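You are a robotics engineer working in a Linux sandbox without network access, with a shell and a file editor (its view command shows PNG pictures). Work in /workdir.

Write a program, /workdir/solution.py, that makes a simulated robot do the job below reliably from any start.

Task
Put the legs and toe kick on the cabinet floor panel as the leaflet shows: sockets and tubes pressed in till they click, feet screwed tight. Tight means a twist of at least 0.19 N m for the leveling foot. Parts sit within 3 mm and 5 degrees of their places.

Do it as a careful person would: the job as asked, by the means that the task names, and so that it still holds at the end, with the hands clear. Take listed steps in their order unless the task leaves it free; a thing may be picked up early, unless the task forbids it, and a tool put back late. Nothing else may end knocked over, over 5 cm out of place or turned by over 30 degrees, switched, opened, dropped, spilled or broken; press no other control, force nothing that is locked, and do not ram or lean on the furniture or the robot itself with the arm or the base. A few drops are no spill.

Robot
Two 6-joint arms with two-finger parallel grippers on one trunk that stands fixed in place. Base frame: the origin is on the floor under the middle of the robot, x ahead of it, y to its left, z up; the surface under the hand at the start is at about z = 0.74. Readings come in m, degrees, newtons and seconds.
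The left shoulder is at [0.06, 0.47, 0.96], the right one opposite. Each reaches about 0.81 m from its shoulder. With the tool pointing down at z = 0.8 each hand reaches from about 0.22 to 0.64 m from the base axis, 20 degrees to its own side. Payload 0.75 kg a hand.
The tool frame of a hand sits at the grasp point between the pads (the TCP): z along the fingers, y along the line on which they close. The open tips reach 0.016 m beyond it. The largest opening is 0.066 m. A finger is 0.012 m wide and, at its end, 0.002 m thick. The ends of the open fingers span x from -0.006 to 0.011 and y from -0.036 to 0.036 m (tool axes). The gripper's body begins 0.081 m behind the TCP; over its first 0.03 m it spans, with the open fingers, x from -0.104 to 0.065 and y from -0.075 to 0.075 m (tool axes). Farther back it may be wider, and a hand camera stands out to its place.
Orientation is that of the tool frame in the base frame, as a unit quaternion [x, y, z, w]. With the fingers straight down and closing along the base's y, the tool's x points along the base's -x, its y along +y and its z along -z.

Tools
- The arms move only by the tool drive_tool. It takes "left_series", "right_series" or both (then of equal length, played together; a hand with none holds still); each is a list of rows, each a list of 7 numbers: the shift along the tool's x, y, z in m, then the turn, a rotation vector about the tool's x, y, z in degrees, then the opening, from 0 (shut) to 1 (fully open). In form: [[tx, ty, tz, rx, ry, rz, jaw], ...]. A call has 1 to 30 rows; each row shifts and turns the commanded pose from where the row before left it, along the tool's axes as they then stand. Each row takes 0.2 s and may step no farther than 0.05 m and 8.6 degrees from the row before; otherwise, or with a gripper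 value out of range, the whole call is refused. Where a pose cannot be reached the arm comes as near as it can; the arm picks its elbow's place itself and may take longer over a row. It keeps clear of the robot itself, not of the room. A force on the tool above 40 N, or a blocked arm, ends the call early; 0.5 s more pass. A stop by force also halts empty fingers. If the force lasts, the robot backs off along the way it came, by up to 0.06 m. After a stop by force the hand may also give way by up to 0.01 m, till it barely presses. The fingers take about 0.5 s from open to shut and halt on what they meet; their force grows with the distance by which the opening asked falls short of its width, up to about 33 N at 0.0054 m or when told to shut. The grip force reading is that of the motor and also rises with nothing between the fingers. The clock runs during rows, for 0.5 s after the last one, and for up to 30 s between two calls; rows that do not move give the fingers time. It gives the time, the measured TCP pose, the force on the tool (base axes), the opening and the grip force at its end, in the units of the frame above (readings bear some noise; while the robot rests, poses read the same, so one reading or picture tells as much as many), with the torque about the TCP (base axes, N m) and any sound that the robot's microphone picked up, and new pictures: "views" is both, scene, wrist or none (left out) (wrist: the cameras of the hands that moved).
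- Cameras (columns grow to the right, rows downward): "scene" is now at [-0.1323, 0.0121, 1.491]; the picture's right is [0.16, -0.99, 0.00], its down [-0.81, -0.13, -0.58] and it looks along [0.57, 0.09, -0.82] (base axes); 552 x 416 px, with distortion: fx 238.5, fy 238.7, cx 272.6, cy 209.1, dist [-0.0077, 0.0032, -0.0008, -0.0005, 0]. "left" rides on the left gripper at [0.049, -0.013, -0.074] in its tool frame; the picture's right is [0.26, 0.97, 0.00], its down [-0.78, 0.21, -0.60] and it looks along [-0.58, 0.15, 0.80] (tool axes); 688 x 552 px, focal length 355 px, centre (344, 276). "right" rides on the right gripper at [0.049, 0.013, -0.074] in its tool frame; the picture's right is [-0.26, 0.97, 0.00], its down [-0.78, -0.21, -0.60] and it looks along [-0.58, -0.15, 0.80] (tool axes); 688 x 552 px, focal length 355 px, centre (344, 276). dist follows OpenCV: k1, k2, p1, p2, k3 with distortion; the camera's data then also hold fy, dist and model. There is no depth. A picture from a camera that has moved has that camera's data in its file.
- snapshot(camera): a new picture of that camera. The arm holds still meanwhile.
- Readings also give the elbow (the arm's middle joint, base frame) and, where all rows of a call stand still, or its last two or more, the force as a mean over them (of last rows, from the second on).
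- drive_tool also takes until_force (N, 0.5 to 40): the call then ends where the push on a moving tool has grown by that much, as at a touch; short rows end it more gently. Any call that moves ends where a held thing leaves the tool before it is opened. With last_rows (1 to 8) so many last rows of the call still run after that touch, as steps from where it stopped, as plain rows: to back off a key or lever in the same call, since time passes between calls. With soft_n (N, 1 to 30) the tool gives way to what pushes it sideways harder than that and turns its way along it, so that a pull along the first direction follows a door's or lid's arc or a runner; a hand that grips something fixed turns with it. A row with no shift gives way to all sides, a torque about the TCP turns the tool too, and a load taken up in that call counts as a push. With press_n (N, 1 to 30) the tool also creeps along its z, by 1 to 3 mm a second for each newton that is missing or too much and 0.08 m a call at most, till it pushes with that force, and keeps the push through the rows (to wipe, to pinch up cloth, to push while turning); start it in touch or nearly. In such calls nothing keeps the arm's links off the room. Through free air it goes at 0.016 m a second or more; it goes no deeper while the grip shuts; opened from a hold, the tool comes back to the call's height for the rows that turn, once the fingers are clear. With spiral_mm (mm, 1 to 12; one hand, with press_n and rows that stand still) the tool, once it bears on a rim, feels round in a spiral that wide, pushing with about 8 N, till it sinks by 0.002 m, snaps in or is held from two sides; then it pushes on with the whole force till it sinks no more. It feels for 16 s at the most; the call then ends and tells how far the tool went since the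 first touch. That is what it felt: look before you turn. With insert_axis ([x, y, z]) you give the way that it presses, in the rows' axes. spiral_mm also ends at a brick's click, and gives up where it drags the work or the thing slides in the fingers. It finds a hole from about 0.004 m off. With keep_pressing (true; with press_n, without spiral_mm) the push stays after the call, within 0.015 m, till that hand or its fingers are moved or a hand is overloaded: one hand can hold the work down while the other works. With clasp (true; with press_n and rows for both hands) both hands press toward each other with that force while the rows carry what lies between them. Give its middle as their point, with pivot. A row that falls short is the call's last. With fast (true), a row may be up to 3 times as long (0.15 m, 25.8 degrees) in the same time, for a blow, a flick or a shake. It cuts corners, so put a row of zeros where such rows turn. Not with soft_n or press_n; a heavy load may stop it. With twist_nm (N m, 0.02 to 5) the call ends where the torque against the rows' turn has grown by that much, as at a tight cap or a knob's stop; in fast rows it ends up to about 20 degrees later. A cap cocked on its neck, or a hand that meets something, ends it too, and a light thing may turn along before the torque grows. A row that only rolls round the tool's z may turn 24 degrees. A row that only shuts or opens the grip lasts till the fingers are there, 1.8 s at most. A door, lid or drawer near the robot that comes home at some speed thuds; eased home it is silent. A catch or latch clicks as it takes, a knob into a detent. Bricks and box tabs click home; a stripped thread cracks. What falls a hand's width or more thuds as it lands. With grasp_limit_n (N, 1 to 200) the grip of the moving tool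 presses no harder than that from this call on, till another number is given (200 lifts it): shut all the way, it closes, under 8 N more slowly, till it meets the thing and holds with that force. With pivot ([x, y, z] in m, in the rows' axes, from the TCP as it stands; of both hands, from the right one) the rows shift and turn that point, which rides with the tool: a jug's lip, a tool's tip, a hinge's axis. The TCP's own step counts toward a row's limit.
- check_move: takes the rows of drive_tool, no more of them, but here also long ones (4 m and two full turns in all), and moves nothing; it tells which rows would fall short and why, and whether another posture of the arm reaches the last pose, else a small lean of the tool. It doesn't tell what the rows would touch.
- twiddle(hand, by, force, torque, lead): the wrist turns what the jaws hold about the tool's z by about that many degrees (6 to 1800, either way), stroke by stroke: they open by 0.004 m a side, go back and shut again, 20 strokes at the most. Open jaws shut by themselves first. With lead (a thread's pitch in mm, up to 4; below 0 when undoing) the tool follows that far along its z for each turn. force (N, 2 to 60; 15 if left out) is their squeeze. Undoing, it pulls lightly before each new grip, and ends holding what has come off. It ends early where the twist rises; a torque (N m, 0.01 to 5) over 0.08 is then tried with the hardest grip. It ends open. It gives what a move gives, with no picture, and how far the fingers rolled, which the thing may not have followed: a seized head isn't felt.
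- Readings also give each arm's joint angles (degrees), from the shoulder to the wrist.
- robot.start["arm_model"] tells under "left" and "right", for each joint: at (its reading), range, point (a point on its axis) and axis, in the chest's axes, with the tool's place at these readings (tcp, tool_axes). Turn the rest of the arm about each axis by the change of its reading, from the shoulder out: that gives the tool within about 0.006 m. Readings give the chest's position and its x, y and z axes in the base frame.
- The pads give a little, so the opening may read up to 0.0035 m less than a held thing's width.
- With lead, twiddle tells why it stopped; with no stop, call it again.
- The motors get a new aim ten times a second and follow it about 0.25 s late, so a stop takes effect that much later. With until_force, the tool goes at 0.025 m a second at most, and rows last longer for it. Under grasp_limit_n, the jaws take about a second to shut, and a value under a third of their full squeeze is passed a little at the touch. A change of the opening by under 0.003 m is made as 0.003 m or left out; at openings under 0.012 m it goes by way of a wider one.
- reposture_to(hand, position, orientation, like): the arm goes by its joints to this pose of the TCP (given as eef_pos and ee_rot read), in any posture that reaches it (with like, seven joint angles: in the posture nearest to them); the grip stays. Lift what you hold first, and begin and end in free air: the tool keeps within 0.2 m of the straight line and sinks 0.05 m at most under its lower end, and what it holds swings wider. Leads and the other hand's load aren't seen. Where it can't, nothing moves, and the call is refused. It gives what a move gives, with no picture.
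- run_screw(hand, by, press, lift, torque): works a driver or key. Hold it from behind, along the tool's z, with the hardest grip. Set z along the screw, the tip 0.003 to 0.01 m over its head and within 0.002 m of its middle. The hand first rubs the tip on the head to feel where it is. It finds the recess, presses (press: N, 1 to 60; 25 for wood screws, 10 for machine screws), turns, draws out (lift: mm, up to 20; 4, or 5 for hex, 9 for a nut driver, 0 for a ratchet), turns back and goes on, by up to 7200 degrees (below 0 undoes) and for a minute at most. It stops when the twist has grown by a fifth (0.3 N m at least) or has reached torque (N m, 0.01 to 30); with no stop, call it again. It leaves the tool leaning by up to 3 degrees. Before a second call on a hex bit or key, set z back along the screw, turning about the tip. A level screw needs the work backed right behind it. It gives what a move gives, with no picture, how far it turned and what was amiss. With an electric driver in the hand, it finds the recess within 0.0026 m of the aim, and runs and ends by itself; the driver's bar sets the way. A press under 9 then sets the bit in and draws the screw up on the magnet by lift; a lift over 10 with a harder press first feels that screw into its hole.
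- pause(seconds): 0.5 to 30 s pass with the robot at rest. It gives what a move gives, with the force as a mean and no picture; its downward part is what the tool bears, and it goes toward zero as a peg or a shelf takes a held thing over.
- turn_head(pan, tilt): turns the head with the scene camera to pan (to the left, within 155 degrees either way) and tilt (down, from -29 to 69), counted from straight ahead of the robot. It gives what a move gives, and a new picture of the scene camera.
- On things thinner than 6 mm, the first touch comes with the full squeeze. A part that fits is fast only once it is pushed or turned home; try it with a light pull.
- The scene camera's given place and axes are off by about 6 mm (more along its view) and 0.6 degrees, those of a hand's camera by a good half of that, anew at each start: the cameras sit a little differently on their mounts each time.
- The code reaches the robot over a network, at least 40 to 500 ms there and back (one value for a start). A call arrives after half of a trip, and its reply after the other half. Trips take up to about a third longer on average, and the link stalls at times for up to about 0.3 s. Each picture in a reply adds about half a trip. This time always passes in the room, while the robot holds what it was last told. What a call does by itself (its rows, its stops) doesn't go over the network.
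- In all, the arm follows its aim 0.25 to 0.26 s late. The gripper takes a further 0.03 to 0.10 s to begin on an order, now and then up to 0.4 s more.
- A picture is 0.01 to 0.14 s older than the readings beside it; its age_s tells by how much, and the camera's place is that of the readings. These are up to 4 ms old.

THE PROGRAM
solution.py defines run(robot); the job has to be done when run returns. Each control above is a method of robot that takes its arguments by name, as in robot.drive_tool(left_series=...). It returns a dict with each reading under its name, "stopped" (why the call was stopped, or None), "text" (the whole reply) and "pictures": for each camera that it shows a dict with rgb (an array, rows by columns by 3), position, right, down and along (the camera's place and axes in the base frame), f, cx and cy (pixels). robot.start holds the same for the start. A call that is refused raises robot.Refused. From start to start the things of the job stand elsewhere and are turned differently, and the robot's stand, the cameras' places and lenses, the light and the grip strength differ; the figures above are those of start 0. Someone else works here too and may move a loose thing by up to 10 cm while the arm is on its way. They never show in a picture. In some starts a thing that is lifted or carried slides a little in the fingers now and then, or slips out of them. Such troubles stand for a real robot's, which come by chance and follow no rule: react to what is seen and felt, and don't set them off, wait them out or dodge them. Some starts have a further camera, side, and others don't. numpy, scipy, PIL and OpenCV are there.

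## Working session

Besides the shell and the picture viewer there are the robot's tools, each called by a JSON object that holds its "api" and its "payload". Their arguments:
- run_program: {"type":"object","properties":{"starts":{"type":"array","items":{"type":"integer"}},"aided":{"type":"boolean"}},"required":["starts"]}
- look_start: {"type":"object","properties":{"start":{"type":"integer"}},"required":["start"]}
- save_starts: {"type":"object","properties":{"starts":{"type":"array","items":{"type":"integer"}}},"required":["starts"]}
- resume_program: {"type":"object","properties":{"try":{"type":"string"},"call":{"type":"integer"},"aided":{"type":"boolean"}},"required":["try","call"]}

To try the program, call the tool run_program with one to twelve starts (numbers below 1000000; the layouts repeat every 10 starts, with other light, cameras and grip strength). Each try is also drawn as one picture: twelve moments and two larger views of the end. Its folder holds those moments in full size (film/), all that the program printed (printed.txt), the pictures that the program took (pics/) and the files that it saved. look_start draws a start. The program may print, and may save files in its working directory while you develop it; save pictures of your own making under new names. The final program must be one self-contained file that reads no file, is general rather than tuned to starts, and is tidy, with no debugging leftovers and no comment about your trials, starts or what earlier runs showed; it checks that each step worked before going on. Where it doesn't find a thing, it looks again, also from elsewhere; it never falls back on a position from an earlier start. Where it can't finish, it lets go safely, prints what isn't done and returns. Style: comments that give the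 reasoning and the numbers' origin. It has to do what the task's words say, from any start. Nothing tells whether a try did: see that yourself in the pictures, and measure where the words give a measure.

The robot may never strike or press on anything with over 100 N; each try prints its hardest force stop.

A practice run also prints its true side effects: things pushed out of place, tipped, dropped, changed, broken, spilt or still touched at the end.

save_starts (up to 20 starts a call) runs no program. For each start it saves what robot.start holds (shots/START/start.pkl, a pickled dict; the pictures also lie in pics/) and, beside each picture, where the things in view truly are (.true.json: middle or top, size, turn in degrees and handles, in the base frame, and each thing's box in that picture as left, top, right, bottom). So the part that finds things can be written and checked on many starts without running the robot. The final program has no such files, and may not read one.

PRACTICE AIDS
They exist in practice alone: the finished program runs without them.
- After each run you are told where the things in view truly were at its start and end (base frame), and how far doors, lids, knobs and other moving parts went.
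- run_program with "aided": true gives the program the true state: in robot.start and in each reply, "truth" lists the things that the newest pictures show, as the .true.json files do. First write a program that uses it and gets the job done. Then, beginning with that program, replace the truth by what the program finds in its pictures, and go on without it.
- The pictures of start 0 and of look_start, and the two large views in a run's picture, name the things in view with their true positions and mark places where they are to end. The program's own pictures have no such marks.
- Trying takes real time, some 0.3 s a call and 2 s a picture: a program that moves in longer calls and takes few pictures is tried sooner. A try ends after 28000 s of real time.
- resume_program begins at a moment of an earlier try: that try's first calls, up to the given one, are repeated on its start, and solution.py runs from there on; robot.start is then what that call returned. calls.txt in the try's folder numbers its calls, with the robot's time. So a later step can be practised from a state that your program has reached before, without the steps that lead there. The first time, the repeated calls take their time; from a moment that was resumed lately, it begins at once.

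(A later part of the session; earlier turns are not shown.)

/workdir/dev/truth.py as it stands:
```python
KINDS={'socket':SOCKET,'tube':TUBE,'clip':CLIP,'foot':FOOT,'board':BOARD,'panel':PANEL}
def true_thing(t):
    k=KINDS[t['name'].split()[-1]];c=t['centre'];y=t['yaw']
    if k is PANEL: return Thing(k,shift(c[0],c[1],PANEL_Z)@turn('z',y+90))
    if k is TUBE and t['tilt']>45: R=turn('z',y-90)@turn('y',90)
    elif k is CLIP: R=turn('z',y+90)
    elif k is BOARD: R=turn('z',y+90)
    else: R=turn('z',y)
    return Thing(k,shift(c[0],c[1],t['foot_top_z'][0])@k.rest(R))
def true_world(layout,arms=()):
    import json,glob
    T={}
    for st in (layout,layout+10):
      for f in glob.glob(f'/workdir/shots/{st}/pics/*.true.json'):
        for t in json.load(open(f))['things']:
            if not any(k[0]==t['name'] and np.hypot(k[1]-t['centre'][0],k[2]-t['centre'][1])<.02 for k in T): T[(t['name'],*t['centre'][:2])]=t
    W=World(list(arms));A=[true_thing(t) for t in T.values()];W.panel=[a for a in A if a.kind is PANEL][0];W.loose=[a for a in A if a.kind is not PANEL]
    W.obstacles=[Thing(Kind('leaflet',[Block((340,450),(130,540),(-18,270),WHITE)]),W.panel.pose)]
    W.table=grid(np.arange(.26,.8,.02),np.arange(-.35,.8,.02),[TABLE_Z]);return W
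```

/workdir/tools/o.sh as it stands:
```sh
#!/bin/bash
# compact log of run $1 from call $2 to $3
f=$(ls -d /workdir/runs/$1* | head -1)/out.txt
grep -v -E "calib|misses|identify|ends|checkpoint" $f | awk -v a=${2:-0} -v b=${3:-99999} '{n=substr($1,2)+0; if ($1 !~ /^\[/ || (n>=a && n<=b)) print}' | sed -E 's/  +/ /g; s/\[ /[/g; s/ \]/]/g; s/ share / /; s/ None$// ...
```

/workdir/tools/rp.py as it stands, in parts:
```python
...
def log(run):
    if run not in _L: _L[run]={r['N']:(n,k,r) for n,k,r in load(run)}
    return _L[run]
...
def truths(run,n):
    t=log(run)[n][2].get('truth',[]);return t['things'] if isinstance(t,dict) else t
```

```bash
cd /workdir; tools/o.sh 020 | grep -v -E "^ |seat|held|take|grasp|gripped|part " | head -150
```

```text
[350 707s] == the foot at the rear right left 2.7 True 0.0 tilts 30.0 30.0
[359 722s] true sock t0 [0.747, 0.786] foot [0.483, 0.093, 0.891] y-80
[363 729s] over [0.1 -0.8 2.7 0. 0. 0.]
[365 732s] wiggle [-0.5 0.6 -6.1 0.1 0.4 0.3] [3.3 -4.6 3.9]
[369 737s] true sock t0 [0.747, 0.786] foot [0.483, 0.091, 0.857] y-80
[369 737s] off [-0.6 0.5 11.9 0.1 0. -0.]
[369 737s] screw left 33
[371 742s] true sock t0 [0.747, 0.786] foot [0.483, 0.091, 0.857] y-80
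[377 752s] descend [0.9 -1.2 5.6 0. 0. 0.] [-6.9 5.9 -0.5]
[382 761s] descend [-0.9 1.1 0.1 0. 0. 0.] [-4.8 4.3 -1.8]
[387 769s] descend [0.4 -0.4 0.5 0. 0. 0.] [7.7 -6.3 0.1]
[390 775s] stroke 12.4 4 5.0 4.8 0.16 [-1. 0.6 2.3] [0.6 1. -1.8]
[394 781s] true sock t0 [0.747, 0.786] foot [0.483, 0.091, 0.855] y42
[398 788s] descend [-1.6 1.3 -0.6 0. 0. 0.] [-5.1 4.4 -1.2]
[403 797s] descend [-0.9 -1.1 -0.2 0. 0. 0.] [0.5 -0.6 -1.6]
[408 806s] descend [-0.5 -0.2 2.2 0. 0. 0.] [-3.9 3.9 -1.1]
[411 812s] stroke 10.2 4 2.3 2.2 0.11 [2.4 -1.8 4.] [1.1 1.1 1.9]
[415 817s] true sock t0 [0.747, 0.786] foot [0.483, 0.091, 0.853] y162
[420 826s] descend [-2.6 0.7 1.6 0. 0. 0.] [-4.8 4.4 -0.7]
[425 835s] descend [-0.5 0.5 0.9 0. 0. 0.] [-2.5 2. -1.6]
[428 842s] stroke 8.2 4 2.6 3.1 0.12 [-1.5 0.9 -0.5] [0. 1.6 -3.9]
[432 848s] true sock t0 [0.747, 0.786] foot [0.483, 0.092, 0.851] y-77
[437 857s] descend [-1.2 0.4 2. 0. 0. 0.] [-3.8 3.2 -1.5]
[442 865s] descend [-1.4 1. 0.2 0. 0. 0.] [-1.7 1.8 -1.8]
[447 873s] descend [-1.3 -0.1 1.7 0. 0. 0.] [-5.3 5.1 -1.3]
[450 880s] stroke 6.1 4 4.0 3.8 0.11 [-1.7 1.4 -0.2] [0.3 1.9 0.9]
[454 885s] true sock t0 [0.747, 0.786] foot [0.483, 0.092, 0.85] y45
[457 891s] descend [-2.4 0.3 3.8 0. 0. 0.] [-5.9 5.6 -2.]
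[461 898s] descend [-1.6 3.7 1.7 0. 0. 0.] [-4.2 4.6 -2.1]
[466 906s] descend [0.1 -0.3 0.5 0. 0. 0.] [2.6 -2.5 -0.3]
[474 922s] true sock t0 [0.747, 0.786] foot [0.483, 0.091, 0.848] y-101
[474 922s] panel [(96, 0.58), (289, 0.9)]
[474 922s] board [(69, 0.88), (74, 0.99)]
[476 928s] true sock t0 [0.747, 0.786] foot [0.483, 0.091, 0.848] y-101
[476 928s] off [-0.8 0.4 3.2 0.4 0. 0.]
[476 928s] screw left 33
[478 933s] true sock t0 [0.747, 0.786] foot [0.483, 0.091, 0.848] y-101
[484 944s] descend [0.9 -1. 2.9 0. 0. 0.] [2.2 -0.9 -0.7]
[489 952s] descend [0.6 -0.3 2.4 0. 0. 0.] [-7.1 6. -1.1]
[492 958s] stroke 3.4 4 6.8 3.4 0.14 [6.1 -5.1 4.5] [0.6 0.5 -2.2]
[496 964s] true sock t0 [0.747, 0.786] foot [0.483, 0.091, 0.846] y24
[499 971s] stroke 0.9 4 5.1 5.7 0.2 [-3.7 3.8 1.8] [-0.2 1.7 -1.9]
[503 975s] true sock t0 [0.747, 0.786] foot [0.483, 0.091, 0.845] y-80
[507 983s] descend [-0.8 0.3 1.7 0. 0. 0.] [-4.5 4.9 -0.6]
[511 990s] descend [-1.7 1. 1.1 0. 0. 0.] [-5.2 4.9 -2.2]
[516 998s] descend [-0.2 0.5 1.7 0. 0. 0.] [-2.3 1.2 -2.4]
[524 1014s] true sock t1 [0.747, 0.787] foot [0.481, 0.091, 0.846] y-80
[524 1014s] panel [(98, 0.58), (290, 0.9)]
[524 1014s] board [(69, 0.88), (76, 0.99)]
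[526 1021s] true sock t1 [0.747, 0.787] foot [0.481, 0.091, 0.846] y-80
[526 1021s] off [-2.5 0.4 0.7 1.2 0. -0.]
[526 1021s] screw left 33
[528 1025s] true sock t1 [0.747, 0.787] foot [0.481, 0.091, 0.846] y-80
[534 1035s] descend [-0.5 2.1 -2.2 0. 0. 0.] [4.9 -4.4 -0.1]
[538 1042s] descend [-0.5 0.6 1.5 0. 0. 0.] [4.3 -2.8 0.4]
[546 1058s] true sock t1 [0.747, 0.787] foot [0.481, 0.091, 0.846] y-80
[546 1058s] panel [(99, 0.58), (296, 0.91)]
[546 1058s] board [(67, 0.86), (73, 0.99)]
[548 1065s] true sock t1 [0.747, 0.787] foot [0.481, 0.091, 0.846] y-80
[548 1065s] off [-2.4 0.5 0.8 1.4 0. -0.]
[548 1065s] screw left 33
[550 1069s] true sock t1 [0.747, 0.787] foot [0.481, 0.091, 0.846] y-80
[555 1078s] descend [-1. 0.5 3.1 0. 0. 0.] [-5.2 5.5 -1.4]
[560 1087s] descend [-0. 0.5 0.1 0. 0. 0.] [-6.1 5.9 -1.1]
[563 1093s] stroke 1.1 4 3.6 2.3 0.21 [-8.2 8.4 0.5] [1.2 4.7 -3.7]
[567 1098s] true sock t1 [0.747, 0.787] foot [0.483, 0.09, 0.846] y-80
[572 1107s] descend [-0.3 0. 1. 0. 0. 0.] [-6.4 5.3 -2.1]
[575 1114s] stroke 0.3 4 4.2 3.0 0.17 [-7.9 7.5 -0.2] [-0.7 0.6 -3.1]
[579 1118s] true sock t1 [0.747, 0.787] foot [0.485, 0.091, 0.846] y-80
[582 1123s] true sock t1 [0.747, 0.787] foot [0.485, 0.091, 0.846] y-80
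[588 1134s] descend [-0.6 -0. 0.4 0. 0. 0.] [-3.5 2.7 -1.5]
[590 1138s] push 12.0 [0.4891 0.0982 0.8798] [-0.3 0.1 20.1]
[591 1139s] push 16.5 [0.4888 0.0987 0.8799] [-3.6 4.4 20.1]
[592 1141s] push 21.0 [0.489 0.0987 0.8796] [2.1 -0.2 27.3]
[593 1142s] push 25.5 [0.4892 0.0988 0.8797] [-2.4 3.9 31.]
[594 1144s] push 30.0 [0.4892 0.099 0.8797] [-3.7 4.9 35.8]
[597 1151s] screw left 33
[599 1154s] true sock t0 [0.747, 0.786] foot [0.483, 0.091, 0.845] y-80
[605 1165s] descend [0.8 0.7 -1.6 0. 0. 0.] [2. -0.5 -0.8]
[609 1171s] descend [0.4 0.5 1.1 0. 0. 0.] [7.4 -7.2 -0.1]
[612 1177s] tighten 0.38 16.3 [0. -1.2 11.1]
[613 1178s] tighten 0.49 15.3 [3.5 -3.5 10.9]
[617 1184s] true sock t0 [0.747, 0.786] foot [0.483, 0.091, 0.845] y-80
[622 1193s] descend [-1.5 -0.1 2.6 0. 0. 0.] [1.4 -0.2 -0.1]
[627 1201s] descend [0.4 1.3 -0.4 0. 0. 0.] [-0.9 1.2 -0.1]
[629 1205s] push 12.0 [0.4902 0.0995 0.8797] [-0.5 0.8 18.5]
[630 1206s] push 16.5 [0.4902 0.0998 0.8798] [-2.2 3.8 20.9]
[631 1208s] push 21.0 [0.4902 0.0999 0.8798] [2. 0. 27.2]
[632 1210s] push 25.5 [0.4902 0.1 0.88] [-2.8 2.8 30.3]
[633 1211s] push 30.0 [0.4903 0.1 0.8799] [-0.9 2.4 36.3]
[637 1218s] true sock t0 [0.747, 0.786] foot [0.483, 0.091, 0.845] y-80
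[637 1218s] off [-0.2 -0.2 -0.4 0.5 0. -0.]
[637 1218s] DONE the foot at the rear right
[637 1218s] == the foot at the rear left right 5.0 False 0.0 tilts 20.0 20.0
[650 1247s] down [1.8 1. 0.6 0.3 -0.4 -0.1] [-1.9 -2.4 6.1]
[652 1250s] == the foot at the rear left left 0.3 True 0.0 tilts 10.0 10.0
[664 1278s] true sock t0 [0.747, 0.786] foot [0.491, 0.36, 0.891] y-166
[666 1281s] over [0.4 0.3 6.3 0. 0. 0.]
[668 1284s] wiggle [0.4 1.4 -8.7 0.4 0. -0.1] [3.6 -0.9 4.4]
[672 1290s] true sock t0 [0.747, 0.786] foot [0.489, 0.361, 0.857] y-166
[672 1290s] off [-1. 0.1 12. 0. 0. 0.]
[672 1290s] screw left 33
[674 1294s] true sock t0 [0.747, 0.786] foot [0.489, 0.361, 0.857] y-166
[680 1304s] descend [-0.2 0.3 0.3 0. 0. 0.] [0.6 -0.9 -0.8]
[683 1311s] stroke 12.5 4 4.2 3.8 0.15 [1.4 -0.7 1.7] [-0.4 0.5 -1.5]
[687 1317s] true sock t0 [0.747, 0.786] foot [0.489, 0.362, 0.855] y-46
[690 1324s] stroke 9.9 4 4.5 3.6 0.17 [0.6 -0.2 0.6] [-0.4 0.6 0.9]
[694 1330s] true sock t0 [0.747, 0.786] foot [0.488, 0.361, 0.854] y78
[697 1337s] stroke 8.1 4 5.6 5.5 0.13 [1.6 0.1 1.4] [-0.4 0.5 1.9]
[701 1342s] true sock t0 [0.747, 0.786] foot [0.489, 0.362, 0.852] y-160
[704 1349s] stroke 6.4 4 6.8 6.0 0.1 [2.2 -0.4 0.6] [-0.5 0.6 1.8]
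[708 1354s] true sock t0 [0.747, 0.787] foot [0.488, 0.362, 0.85] y-40
[711 1362s] stroke 4.2 4 4.2 4.6 0.12 [0.4 0.7 -0.7] [-0.3 1.1 2.1]
[715 1367s] true sock t0 [0.747, 0.787] foot [0.488, 0.362, 0.848] y82
[718 1374s] stroke 2.4 4 5.3 2.9 0.19 [1.9 -1.1 2.9] [0.3 1.5 2.8]
[722 1379s] true sock t0 [0.747, 0.786] foot [0.489, 0.362, 0.846] y-148
[727 1388s] descend [-0.3 0.3 0.3 0. 0. 0.] [-0.5 0.7 -1.1]
[730 1393s] stroke 0.3 4 3.1 3.3 0.2 [0.5 -0.9 -0.1] [-0.9 1.1 -1.5]
[734 1397s] true sock t1 [0.747, 0.787] foot [0.486, 0.362, 0.846] y-165
[737 1402s] true sock t1 [0.747, 0.787] foot [0.486, 0.362, 0.846] y-165
[743 1413s] descend [-0.3 0.2 0.5 0. 0. 0.] [1.2 -0.1 0.1]
[745 1416s] push 12.0 [0.4922 0.3723 0.8796] [1.8 -0.8 15.9]
[746 1418s] push 16.5 [0.4927 0.3724 0.8795] [-0.7 -0.1 20.2]
[747 1419s] push 21.0 [0.4935 0.3725 0.8791] [1.7 -0.1 25.6]
[748 1421s] push 25.5 [0.4938 0.3725 0.879] [1.7 -0.1 32.2]
[749 1422s] push 30.0 [0.4938 0.3727 0.879] [0. 1.1 37.5]
[752 1429s] screw left 33
[754 1432s] true sock t0 [0.747, 0.786] foot [0.489, 0.362, 0.845] y-165
[760 1442s] descend [-1.9 0.6 1.5 0. 0. 0.] [-0.1 -0.5 -0.3]
[765 1450s] descend [-1.3 0.7 0.3 0. 0. 0.] [-0.3 -0.8 -1.2]
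[769 1457s] descend [-0.8 0.2 2.6 0. 0. 0.] [0.9 -0.7 -0.9]
[772 1461s] tighten 0.74 16.7 [-1.8 -2. 11.1]
[776 1467s] true sock t0 [0.747, 0.786] foot [0.489, 0.362, 0.845] y-165
[782 1477s] descend [0.2 -0.6 -0.1 0. 0. 0.] [-0.1 -0.3 -0.8]
[784 1480s] push 12.0 [0.4941 0.3715 0.8789] [-1.5 0.5 17.3]
[785 1482s] push 16.5 [0.4942 0.3716 0.8789] [0.9 -0.6 24.2]
[786 1483s] push 21.0 [0.4942 0.3717 0.879] [1.5 -0.5 29.3]
[787 1485s] push 25.5 [0.4943 0.3718 0.8789] [-0.7 1.5 34.3]
[788 1486s] push 30.0 [0.4944 0.3719 0.8789] [-1.8 1.4 38.2]
[792 1493s] true sock t0 [0.747, 0.786] foot [0.489, 0.362, 0.845] y-165
[792 1493s] off [-0.1 -0.4 -0.3 0.5 0. -0.]
[792 1493s] DONE the foot at the rear left
[795 1500s] real 1143 cpu 19
```

```bash
cd /workdir && cat > /tmp/z.py <<'EOF'
exec(open('tools/rp.py').read())
for run in ('019','020'):
  L=log(run);last={}
  for n in sorted(L):
    for t in truths(run,n):
        if 'clip' in t['name'] and abs(t['centre'][2]-.803)<.004:
            k=t['centre'][1]>.2;v=(t['yaw'],t['tilt'])
            if last.get(k)!=v: print(run,n,t['centre'],v);last[k]=v
EOF
python3 /tmp/z.py; tools/o.sh 020 466 474 | cut -c1-150
```

```text
019 315 [0.327, 0.096, 0.803] (-91.0, 0)
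019 345 [0.334, 0.364, 0.803] (-91.0, 0)
019 346 [0.334, 0.364, 0.803] (-91.0, 1)
019 348 [0.334, 0.364, 0.803] (-91.0, 0)
020 0 [0.334, 0.364, 0.803] (-89.0, 0)
020 0 [0.327, 0.095, 0.803] (-88.0, 0)
020 669 [0.333, 0.365, 0.803] (-91.0, 0)
020 731 [0.333, 0.365, 0.803] (-90.0, 0)
020 731 [0.326, 0.095, 0.803] (-87.0, 0)
[466 906s] descend [0.1 -0.3 0.5 0. 0. 0.] [2.6 -2.5 -0.3]
[469 912s] TROUBLE stopped in row 9 (left hand): the held thing left the tool; the commanded pose is now the measured one
[474 922s] true sock t0 [0.747, 0.786] foot [0.483, 0.091, 0.848] y-101
[474 922s] panel [(96, 0.58), (289, 0.9)]
[474 922s] board [(69, 0.88), (74, 0.99)]
```

```bash
cd /workdir; wc -l src/*.py dev/*.py tools/*; ls runs/020_start3/state* runs/019_start3/state*
```

```text
   202 src/10_geometry.py
   139 src/20_shapes.py
    28 src/25_parts.py
   210 src/30_vision.py
   223 src/40_arm.py
   124 src/50_world.py
   205 src/60_find.py
   237 src/70_plan.py
   174 src/75_rig.py
   123 src/80_hand.py
   439 src/85_job.py
     6 src/90_run.py
    41 dev/base0.py
    37 dev/ex1.py
    32 dev/ex10.py
     6 dev/ex11.py
    23 dev/ex2.py
    11 dev/ex3.py
    19 dev/ex4.py
     7 dev/ex5.py
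    34 dev/ex6.py
    14 dev/ex7.py
    10 dev/ex8.py
    24 dev/ex9.py
    52 dev/ex_common.py
    32 dev/kin0.py
    19 dev/truth.py
    89 dev/wrap.py
    11 tools/aim.py
    16 tools/calib1.py
    26 tools/calib2.py
    50 tools/calib3.py
    28 tools/calib4.py
    27 tools/calib5.py
     9 tools/dev.sh
     9 tools/ed.py
     2 tools/ex.sh
    18 tools/fric.py
    12 tools/jr.py
    25 tools/lay.py
    58 tools/lib.py
    12 tools/m.py
    16 tools/mont.py
     4 tools/o.sh
    22 tools/p1.py
     8 tools/p2.py
    22 tools/p3.py
    12 tools/p4.py
    26 tools/play.py
    26 tools/play2.py
    24 tools/rp.py
     6 tools/s1.py
     5 tools/s2.py
    16 tools/s3.py
    16 tools/s4.py
     8 tools/s5.py
    12 tools/s6.py
     7 tools/st.py
    21 tools/stiff.py
    16 tools/t1.py
     9 tools/t2.py
    12 tools/t3.py
     7 tools/t4.py
    21 tools/t5.py
    13 tools/t6.py
    11 tools/t7.py
    11 tools/t8.py
    16 tools/t9.py
  3230 total
runs/019_start3/state0298.pk
runs/019_start3/state0320.pk
runs/019_start3/state0328.pk
runs/019_start3/state0350.pk
runs/019_start3/state0435.pk
runs/019_start3/state0451.pk
runs/019_start3/state0583.pk
runs/019_start3/state0585.pk
runs/020_start3/state0350.pk
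runs/020_start3/state0368.pk
runs/020_start3/state0474.pk
runs/020_start3/state0524.pk
runs/020_start3/state0546.pk
runs/020_start3/state0637.pk
runs/020_start3/state0652.pk
runs/020_start3/state0671.pk
```

```bash
cd /workdir; cat src/10_geometry.py src/20_shapes.py src/25_parts.py
```

```text
from dataclasses import dataclass, replace
from functools import lru_cache, reduce

import cv2
import numpy as np
from scipy import ndimage
from scipy.optimize import least_squares
from scipy.spatial import cKDTree
from scipy.spatial.transform import Rotation

MM = 0.001
UP = np.array([0.0, 0.0, 1.0])
TABLE_Z = 0.74


def trace(*words):
    """Stands in for the development log."""


# ---------------------------------------------------------------------------
# Poses: 4 x 4 matrices, or stacks of them. Lengths in m, angles in degrees.
# ---------------------------------------------------------------------------

def shift(x=0.0, y=0.0, z=0.0):
    x, y, z = np.broadcast_arrays(x, y, z)
    T = np.tile(np.eye(4), x.shape + (1, 1))
    T[..., 0, 3], T[..., 1, 3], T[..., 2, 3] = x, y, z
    return T


def turn(axis, degrees):
    a = np.radians(degrees)
    i, j = {"x": (1, 2), "y": (2, 0), "z": (0, 1)}[axis]
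    T = np.tile(np.eye(4), np.shape(a) + (1, 1))
    T[..., i, i] = T[..., j, j] = np.cos(a)
    T[..., j, i], T[..., i, j] = np.sin(a), -np.sin(a)
    return T


def from_step(step):
    """The pose of a step: a shift and a rotation vector, as in a row."""
    step = np.asarray(step, float)
    T = shift(step[..., 0], step[..., 1], step[..., 2])
    T[..., :3, :3] = Rotation.from_rotvec(step[..., 3:], degrees=True).as_matrix()
    return T


def to_step(T):
    return np.concatenate([T[..., :3, 3], Rotation.from_matrix(T[..., :3, :3]).as_rotvec(degrees=True)], -1)


def inv(T):
    return np.linalg.inv(T)


def apply(T, points):
    return points @ np.swapaxes(T[..., :3, :3], -1, -2) + T[..., None, :3, 3]


def norm(v):
    return np.sqrt(np.einsum("...i,...i", v, v))


def unit(v):
    return v / np.maximum(norm(v), 1e-12)[..., None]


def angle(a, b):
    return np.degrees(np.arccos(np.clip(np.sum(unit(a) * unit(b), -1), -1, 1)))


def heading(v):
    return np.degrees(np.arctan2(v[..., 1], v[..., 0]))


def wrap(degrees, period=360):
    return (degrees + period / 2) % period - period / 2


def at(T):
    """A frame with the origin of T and the base's axes."""
    return shift(T[..., 0, 3], T[..., 1, 3], T[..., 2, 3])


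def grid(*axes):
    return np.stack(np.meshgrid(*axes, indexing="ij"), -1).reshape(-1, len(axes))


def span(half, step):
    n = int(round(half / step))
    return np.arange(-n, n + 1) * step


# ---------------------------------------------------------------------------
# The arms
# ---------------------------------------------------------------------------

# Link lengths, as robot.start["arm_model"] gives them.
UPPER_ARM = (0.06, 0.0, 0.30)
FOREARM = 0.30
HAND = 0.1997
DOWN = turn("y", 180)


class Kinematics:
    """One arm's joints, and where its tool and camera truly are.

    The readings are off by the joints' zero errors, the links' sag, the base's
    seat and the camera's mount. `errors` holds these 21 numbers; they are
    fitted to pictures of the panel at each start."""

    # Their usual sizes: zeros (degrees), sag of joints 2 to 5 (degrees at full
    # lever), base shift (m) and tilt, camera shift (m) and turn.
    SPREAD = np.array([1.0, 0.5, 0.5, 3, 3, 3, 0.2, 0.2, 0.2, 0.2, 0.01, 0.01, 0.001, 0.3, 0.3,
                       0.003, 0.003, 0.004, 0.25, 0.25, 0.25])

    def __init__(self, side, start):
        self.side = side
        model = start["arm_model"][side]
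        self.shoulder = np.add(start["chest position"], model["point"][1])
        # The left arm counts its three roll joints the other way round.
        sign = 1 if side == "right" else -1
        self.signs = np.array([sign, 1, 1, sign, 1, sign])
        self.limits = np.delete(np.array(model["range"]), 2, 0)
        self.errors = np.zeros(21)
        self.mount = inv(self.read_pose(start)) @ camera_pose(start["pictures"][side])

    def read_joints(self, reply):
        return np.delete(reply[self.side + "_joint angles"], 2) * self.signs

    def read_pose(self, reply):
        T = shift(*reply[self.side + "_eef_pos"])
        T[:3, :3] = Rotation.from_quat(reply[self.side + "_ee_rot"]).as_matrix()
        return T

    def links(self, q):
        """The frames of elbow, wrist and tool of a faultless arm."""
        upper = shift(*self.shoulder) @ turn("z", q[..., 0]) @ turn("y", q[..., 1])
        elbow = upper @ shift(*UPPER_ARM) @ turn("y", q[..., 2])
        wrist = elbow @ shift(z=FOREARM) @ turn("z", q[..., 3])
        return elbow, wrist, wrist @ turn("y", q[..., 4]) @ turn("z", q[..., 5]) @ shift(z=HAND)

    def levers(self, q):
        """How strongly the links' weight turns each joint, in lengths of a link."""
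        _, wrist, tool = self.links(q)
        weight = np.cross(tool[..., :3, 2], -UP)
        fore = np.sin(np.radians(q[..., 1] + q[..., 2]))
        return np.stack([0 * fore, np.sin(np.radians(q[..., 1])) + fore, fore, np.sum(weight * wrist[..., :3, 2], -1),
                         np.sum(weight * wrist[..., :3, 1], -1), 0 * fore], -1)

    def jacobian(self, q):
        """Shift (m) and turn (radians) of the tool for a radian of each joint."""
        moved, here = self.links(q + 0.01 * np.eye(6))[2], self.links(q)[2]
        shifts, turns = (moved - here)[:, :3, 3], np.radians(to_step(moved @ inv(here))[:, 3:])
        return np.hstack([shifts, turns]).T / np.radians(0.01)

    def _joint_errors(self, q):
        return self.errors[:6] + self.levers(q) * [0, *self.errors[6:10], 0]

    def _seat(self):
        return shift(*self.shoulder) @ from_step([*self.errors[10:15], 0]) @ shift(*-self.shoulder)

    def tool(self, q):
        """The true pose of the tool at these readings of the joints."""
        return self._seat() @ self.links(q + self._joint_errors(q))[2]

    def tool_at(self, reply):
        """The joints are read to 0.1 degrees; the TCP's reading is finer."""
        q = self.read_joints(reply)
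        return shift(*(self.read_pose(reply) - self.links(q)[2])[:3, 3]) @ self.tool(q)

    def camera(self):
        return from_step(self.errors[15:]) @ self.mount

    def solve(self, T):
        """Joint angles of a faultless arm, elbow up; NaN out of reach."""
        w = T[..., :3, 3] - HAND * T[..., :3, 2] - self.shoulder
        upper, crook = np.hypot(UPPER_ARM[0], UPPER_ARM[2]), np.arctan2(UPPER_ARM[0], UPPER_ARM[2])
        c = (norm(w) ** 2 - upper ** 2 - FOREARM ** 2) / (2 * upper * FOREARM)
        bend = np.arccos(np.where(np.abs(c) < 1, c, np.nan))
        lean = np.arctan2(norm(w[..., :2]), w[..., 2]) - np.arctan2(FOREARM * np.sin(bend), upper + FOREARM * c)
        q1, q2, q3 = heading(w), np.degrees(lean - crook), np.degrees(bend + crook)
        M = turn("y", -q2 - q3) @ turn("z", -q1) @ T
        return np.stack([q1, q2, q3, heading(M[..., :2, 2]), angle(M[..., :3, 2], UP),
                         180 - heading(M[..., 2, :2]) % 360], -1)

    def joints(self, T):
        """The readings of the joints at which the tool truly has the pose T."""
        q = self.solve(inv(self._seat()) @ T)
        return q - self._joint_errors(q - self.errors[:6])

    def slack(self, q):
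        """Degrees left to the nearest limit, stretched elbow or straight wrist."""
        low, high = self.limits.T.copy()
        low[2:5], high[3] = (22, -125, 12), 125
        return np.nan_to_num(np.minimum(q - low, high - q).min(-1), nan=-90)


def camera_pose(picture):
    T = shift(*picture["position"])
    T[:3, :3] = Rotation.from_matrix(np.stack([picture[k] for k in ("right", "down", "along")], 1)).as_matrix()
    return T


# ---------------------------------------------------------------------------
# Shapes: every thing is a few blocks and rings along its own z
# ---------------------------------------------------------------------------

# Colours of faces that look up, in middling light.
WOOD, WHITE, BLUE = (200, 165, 118), (222, 218, 215), (72, 110, 180)
BLACK, HOLE, SLATE = (62, 60, 61), (80, 70, 60), (95, 90, 96)
ORANGE, GREY, RUBBER = (235, 120, 45), (170, 168, 172), (70, 68, 68)


class Block:
    def __init__(self, x, y, z, colour, sides=None):
        """Extents in mm. `sides` are the colours of the x and y faces."""
        self.low, self.high = np.array([x, y, z], float).T * MM
        self.colours = np.array([*(sides or (colour, colour)), colour], float)

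    def hit(self, eye, rays):
        """Where rays enter: distance (inf for a miss), normal and colour."""
        rays = np.where(np.abs(rays) < 1e-9, 1e-9, rays)
        a, b = (self.low - eye) / rays, (self.high - eye) / rays
        near, far = np.minimum(a, b), np.maximum(a, b).min(1)
        face, t = near.argmax(1), near.max(1)
        return np.where((t < far) & (t > 0), t, np.inf), -np.eye(3)[face] * np.sign(rays), self.colours[face]

    def edges(self, eye, step):
        """Points on the edges, and the edges' directions there."""
        for axis in range(3):
            n = int((self.high - self.low)[axis] / step)
            values = [[low, high] for low, high in zip(self.low, self.high)]
            values[axis] = np.linspace(self.low[axis], self.high[axis], n + 2)[1:-1]
            points = grid(*values)
            yield points, np.tile(np.eye(3)[axis], (len(points), 1))

    def distance(self, points):
        return outside(np.maximum(self.low - points, points - self.high))


class Ring:
    def __init__(self, diameter, z, colour, bore=0.0, centre=(0, 0)):
        """Sizes in mm; with no bore it is a cylinder."""
        self.radius, self.bore = diameter * MM / 2, bore * MM / 2
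        self.centre = np.array([*centre, 0.0]) * MM
        self.low = self.centre + [-self.radius, -self.radius, z[0] * MM]
        self.high = self.centre + [self.radius, self.radius, z[1] * MM]
        self.colour = np.array(colour, float)

    def hit(self, eye, rays):
        eye = eye - self.centre
        a, b = np.sum(rays[:, :2] ** 2, 1) + 1e-12, rays[:, :2] @ eye[:2]

        def crossings(radius):
            d = b * b - a * (eye[:2] @ eye[:2] - radius ** 2)
            half = np.where(d > 0, np.sqrt(np.abs(d)), -np.inf)
            return (-b - half) / a, (-b + half) / a

        rise = np.where(np.abs(rays[:, 2]) < 1e-9, 1e-9, rays[:, 2])
        ends = np.sort([(self.low[2] - eye[2]) / rise, (self.high[2] - eye[2]) / rise], 0)
        enter, leave = crossings(self.radius)
        t, wall = np.maximum(enter, ends[0]), (enter > ends[0]) * 1.0
        if self.bore:
            into, out = crossings(self.bore)
            hollow = (into < t) & (t < out)
            t, wall = np.where(hollow, out, t), np.where(hollow, -1.0, wall)
        met = (t < np.minimum(leave, ends[1])) & (t > 0)
        normal = unit((eye + np.where(met, t, 0)[:, None] * rays) * [1, 1, 0]) * wall[:, None]
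        normal[:, 2] = (wall == 0) * -np.sign(rise)
        return np.where(met, t, np.inf), normal, np.tile(self.colour, (len(t), 1))

    def edges(self, eye, step):
        for radius in filter(None, (self.radius, self.bore)):
            a = np.linspace(0, 2 * np.pi, max(8, int(2 * np.pi * radius / step)), endpoint=False)
            out = np.stack([np.cos(a), np.sin(a), 0 * a], 1)
            for z in (self.low[2], self.high[2]):
                yield self.centre + radius * out + z * UP, np.cross(UP, out)
        eye = eye - self.centre
        if norm(eye[:2]) > self.radius:
            z = np.linspace(self.low[2], self.high[2], int((self.high - self.low)[2] / step) + 2)[1:-1]
            for side in (-1, 1):
                a = np.arctan2(eye[1], eye[0]) + side * np.arccos(self.radius / norm(eye[:2]))
                foot = self.centre + self.radius * np.array([np.cos(a), np.sin(a), 0])
                yield foot + z[:, None] * UP, np.tile(UP, (len(z), 1))

    def distance(self, points):
        r, z = norm(points[..., :2] - self.centre[:2]), points[..., 2]
        return outside(np.stack([r - self.radius, np.maximum(self.low[2] - z, z - self.high[2])], -1))


def outside(excess):
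    """Signed distance to a shape, from the excess over its bounds along each axis."""
    return norm(np.maximum(excess, 0)) + np.minimum(reduce(np.maximum, excess.T), 0)


@dataclass(eq=False)
class Kind:
    name: str
    solids: list
    symmetry: int = 360     # degrees about z after which it looks the same; 0 if round
    width: float = 0.0      # between the pads (m)
    holds: tuple = ()       # where the pads meet it: height and the fingertips' lead (mm), and a cost
    rests: tuple = (0,)     # its lean about y (degrees) in each pose in which it can lie

    def __post_init__(self):
        low, high = np.min([s.low for s in self.solids], 0), np.max([s.high for s in self.solids], 0)
        self.middle, self.radius = (low + high) / 2, norm(high - low) / 2
        self.corners = grid(*zip(low, high))
        self.bulk = [s for s in self.solids if s.high[2] - s.low[2] > MM]      # without the prints
        self.outline = np.concatenate([points for s in self.bulk for points, _ in s.edges(np.array([1.0, 0, 0]), 0.012)])

    def rest(self, rotation):
        """Turned so, with its middle over the origin and its lowest point at z = 0."""
        x, y, _ = apply(rotation, self.middle[None])[0]
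        return shift(-x, -y, -apply(rotation, self.outline)[:, 2].min()) @ rotation

    def lies(self):
        """Its poses at rest, 15 degrees apart where they look different."""
        return [turn("z", yaw) @ self.rest(turn("y", lean)) for lean in self.rests
                for yaw in range(0, 360 if lean % 180 else self.symmetry or 1, 15)]


@dataclass(eq=False)
class Thing:
    kind: Kind
    pose: np.ndarray
    evidence: float = 0.0   # that a tube's ends are the right way round

    @property
    def middle(self):
        return apply(self.pose, self.kind.middle[None])[0]

    def moved(self, T):
        return replace(self, pose=T @ self.pose)

    def settled(self, move, eye):
        """After a move that was seen from `eye`, but still at rest: at the same height and lean."""
        ray = self.moved(move).middle - eye
        middle = eye + ray * (self.middle[2] - eye[2]) / ray[2]
        return self.moved(shift(*middle) @ turn("z", heading(move[:3, 0])) @ shift(*-self.middle))


# The kit, measured in pictures (mm). Each part's frame has z along the leg.
LEGS = [(-66, -135), (-66, 135), (82, -135), (82, 135)]     # the front pair first
PEGS = grid([-19, 19], [-19, 19])
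EDGING = (150, 125, 90)
PANEL = Kind("panel", [Block((-130, 130), (-190, 190), (-18, 0), WHITE, sides=(EDGING, EDGING)),
                       Block((-85, -61), (-50, 50), (0, 0.02), BLUE)]
             + [Ring(9.5, (0, 0.02), HOLE, centre=peg + leg) for leg in LEGS for peg in PEGS])
SOCKET = Kind("socket", [Block((-27.7, 27.7), (-27.7, 27.7), (10, 15), BLACK), Ring(41.6, (15, 38.8), BLACK, bore=32.7)]
              + [Ring(9, (0, 10), BLACK, centre=peg) for peg in PEGS],
              symmetry=90, width=0.042, holds=[(28, 10, 0)])
TUBE = Kind("tube", [Ring(31.6, (0, 61), BLACK), Ring(31.6, (61, 85), BLACK, bore=25)],
            symmetry=0, width=0.032, holds=[(62, 12, 0), (42, 12, 0.5), (23, 12, 1), (42, 4, 4), (42, 1, 9)], rests=(0, 90))
CLIP = Kind("clip", [Ring(44, (0, 14.2), ORANGE, bore=33.4), Block((-34, -20), (-7.2, 7.2), (0, 5), ORANGE),
                     Block((-37.5, -34), (-7, 7), (0, 32.3), ORANGE)],
            width=0.044, holds=[(9, 6, 0)])
FOOT = Kind("foot", [Ring(51, (20, 34), GREY), Ring(23.5, (0, 20), (120, 120, 122)),
                     Ring(43.3, (34, 34.02), RUBBER, bore=37.5)],
            symmetry=0, width=0.052, holds=[(27, 11, 0)])
BOARD = Kind("board", [Block((-8, 8), (-190, 190), (0, 98), WOOD, sides=(SLATE, WOOD))] + [
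    block for y in (-135, 135) for block in (Block((14.8, 17.2), (y - 12.9, y + 12.9), (39, 62), ORANGE),
                                             Block((8, 14.8), (y - 12.9, y - 9.6), (39, 62), ORANGE),
                                             Block((8, 14.8), (y + 9.6, y + 12.9), (39, 62), ORANGE))],
    width=0.016, holds=[(72, 12, 0), (82, 10, 1)])
PANEL_Z = TABLE_Z + 0.018
# The robot keeps its hands this far from its own stand (check_move shows it).
STAND = Thing(Kind("stand", [Block((-300, 185), (-800, 800), (600, 845), BLACK)]), np.eye(4))
```

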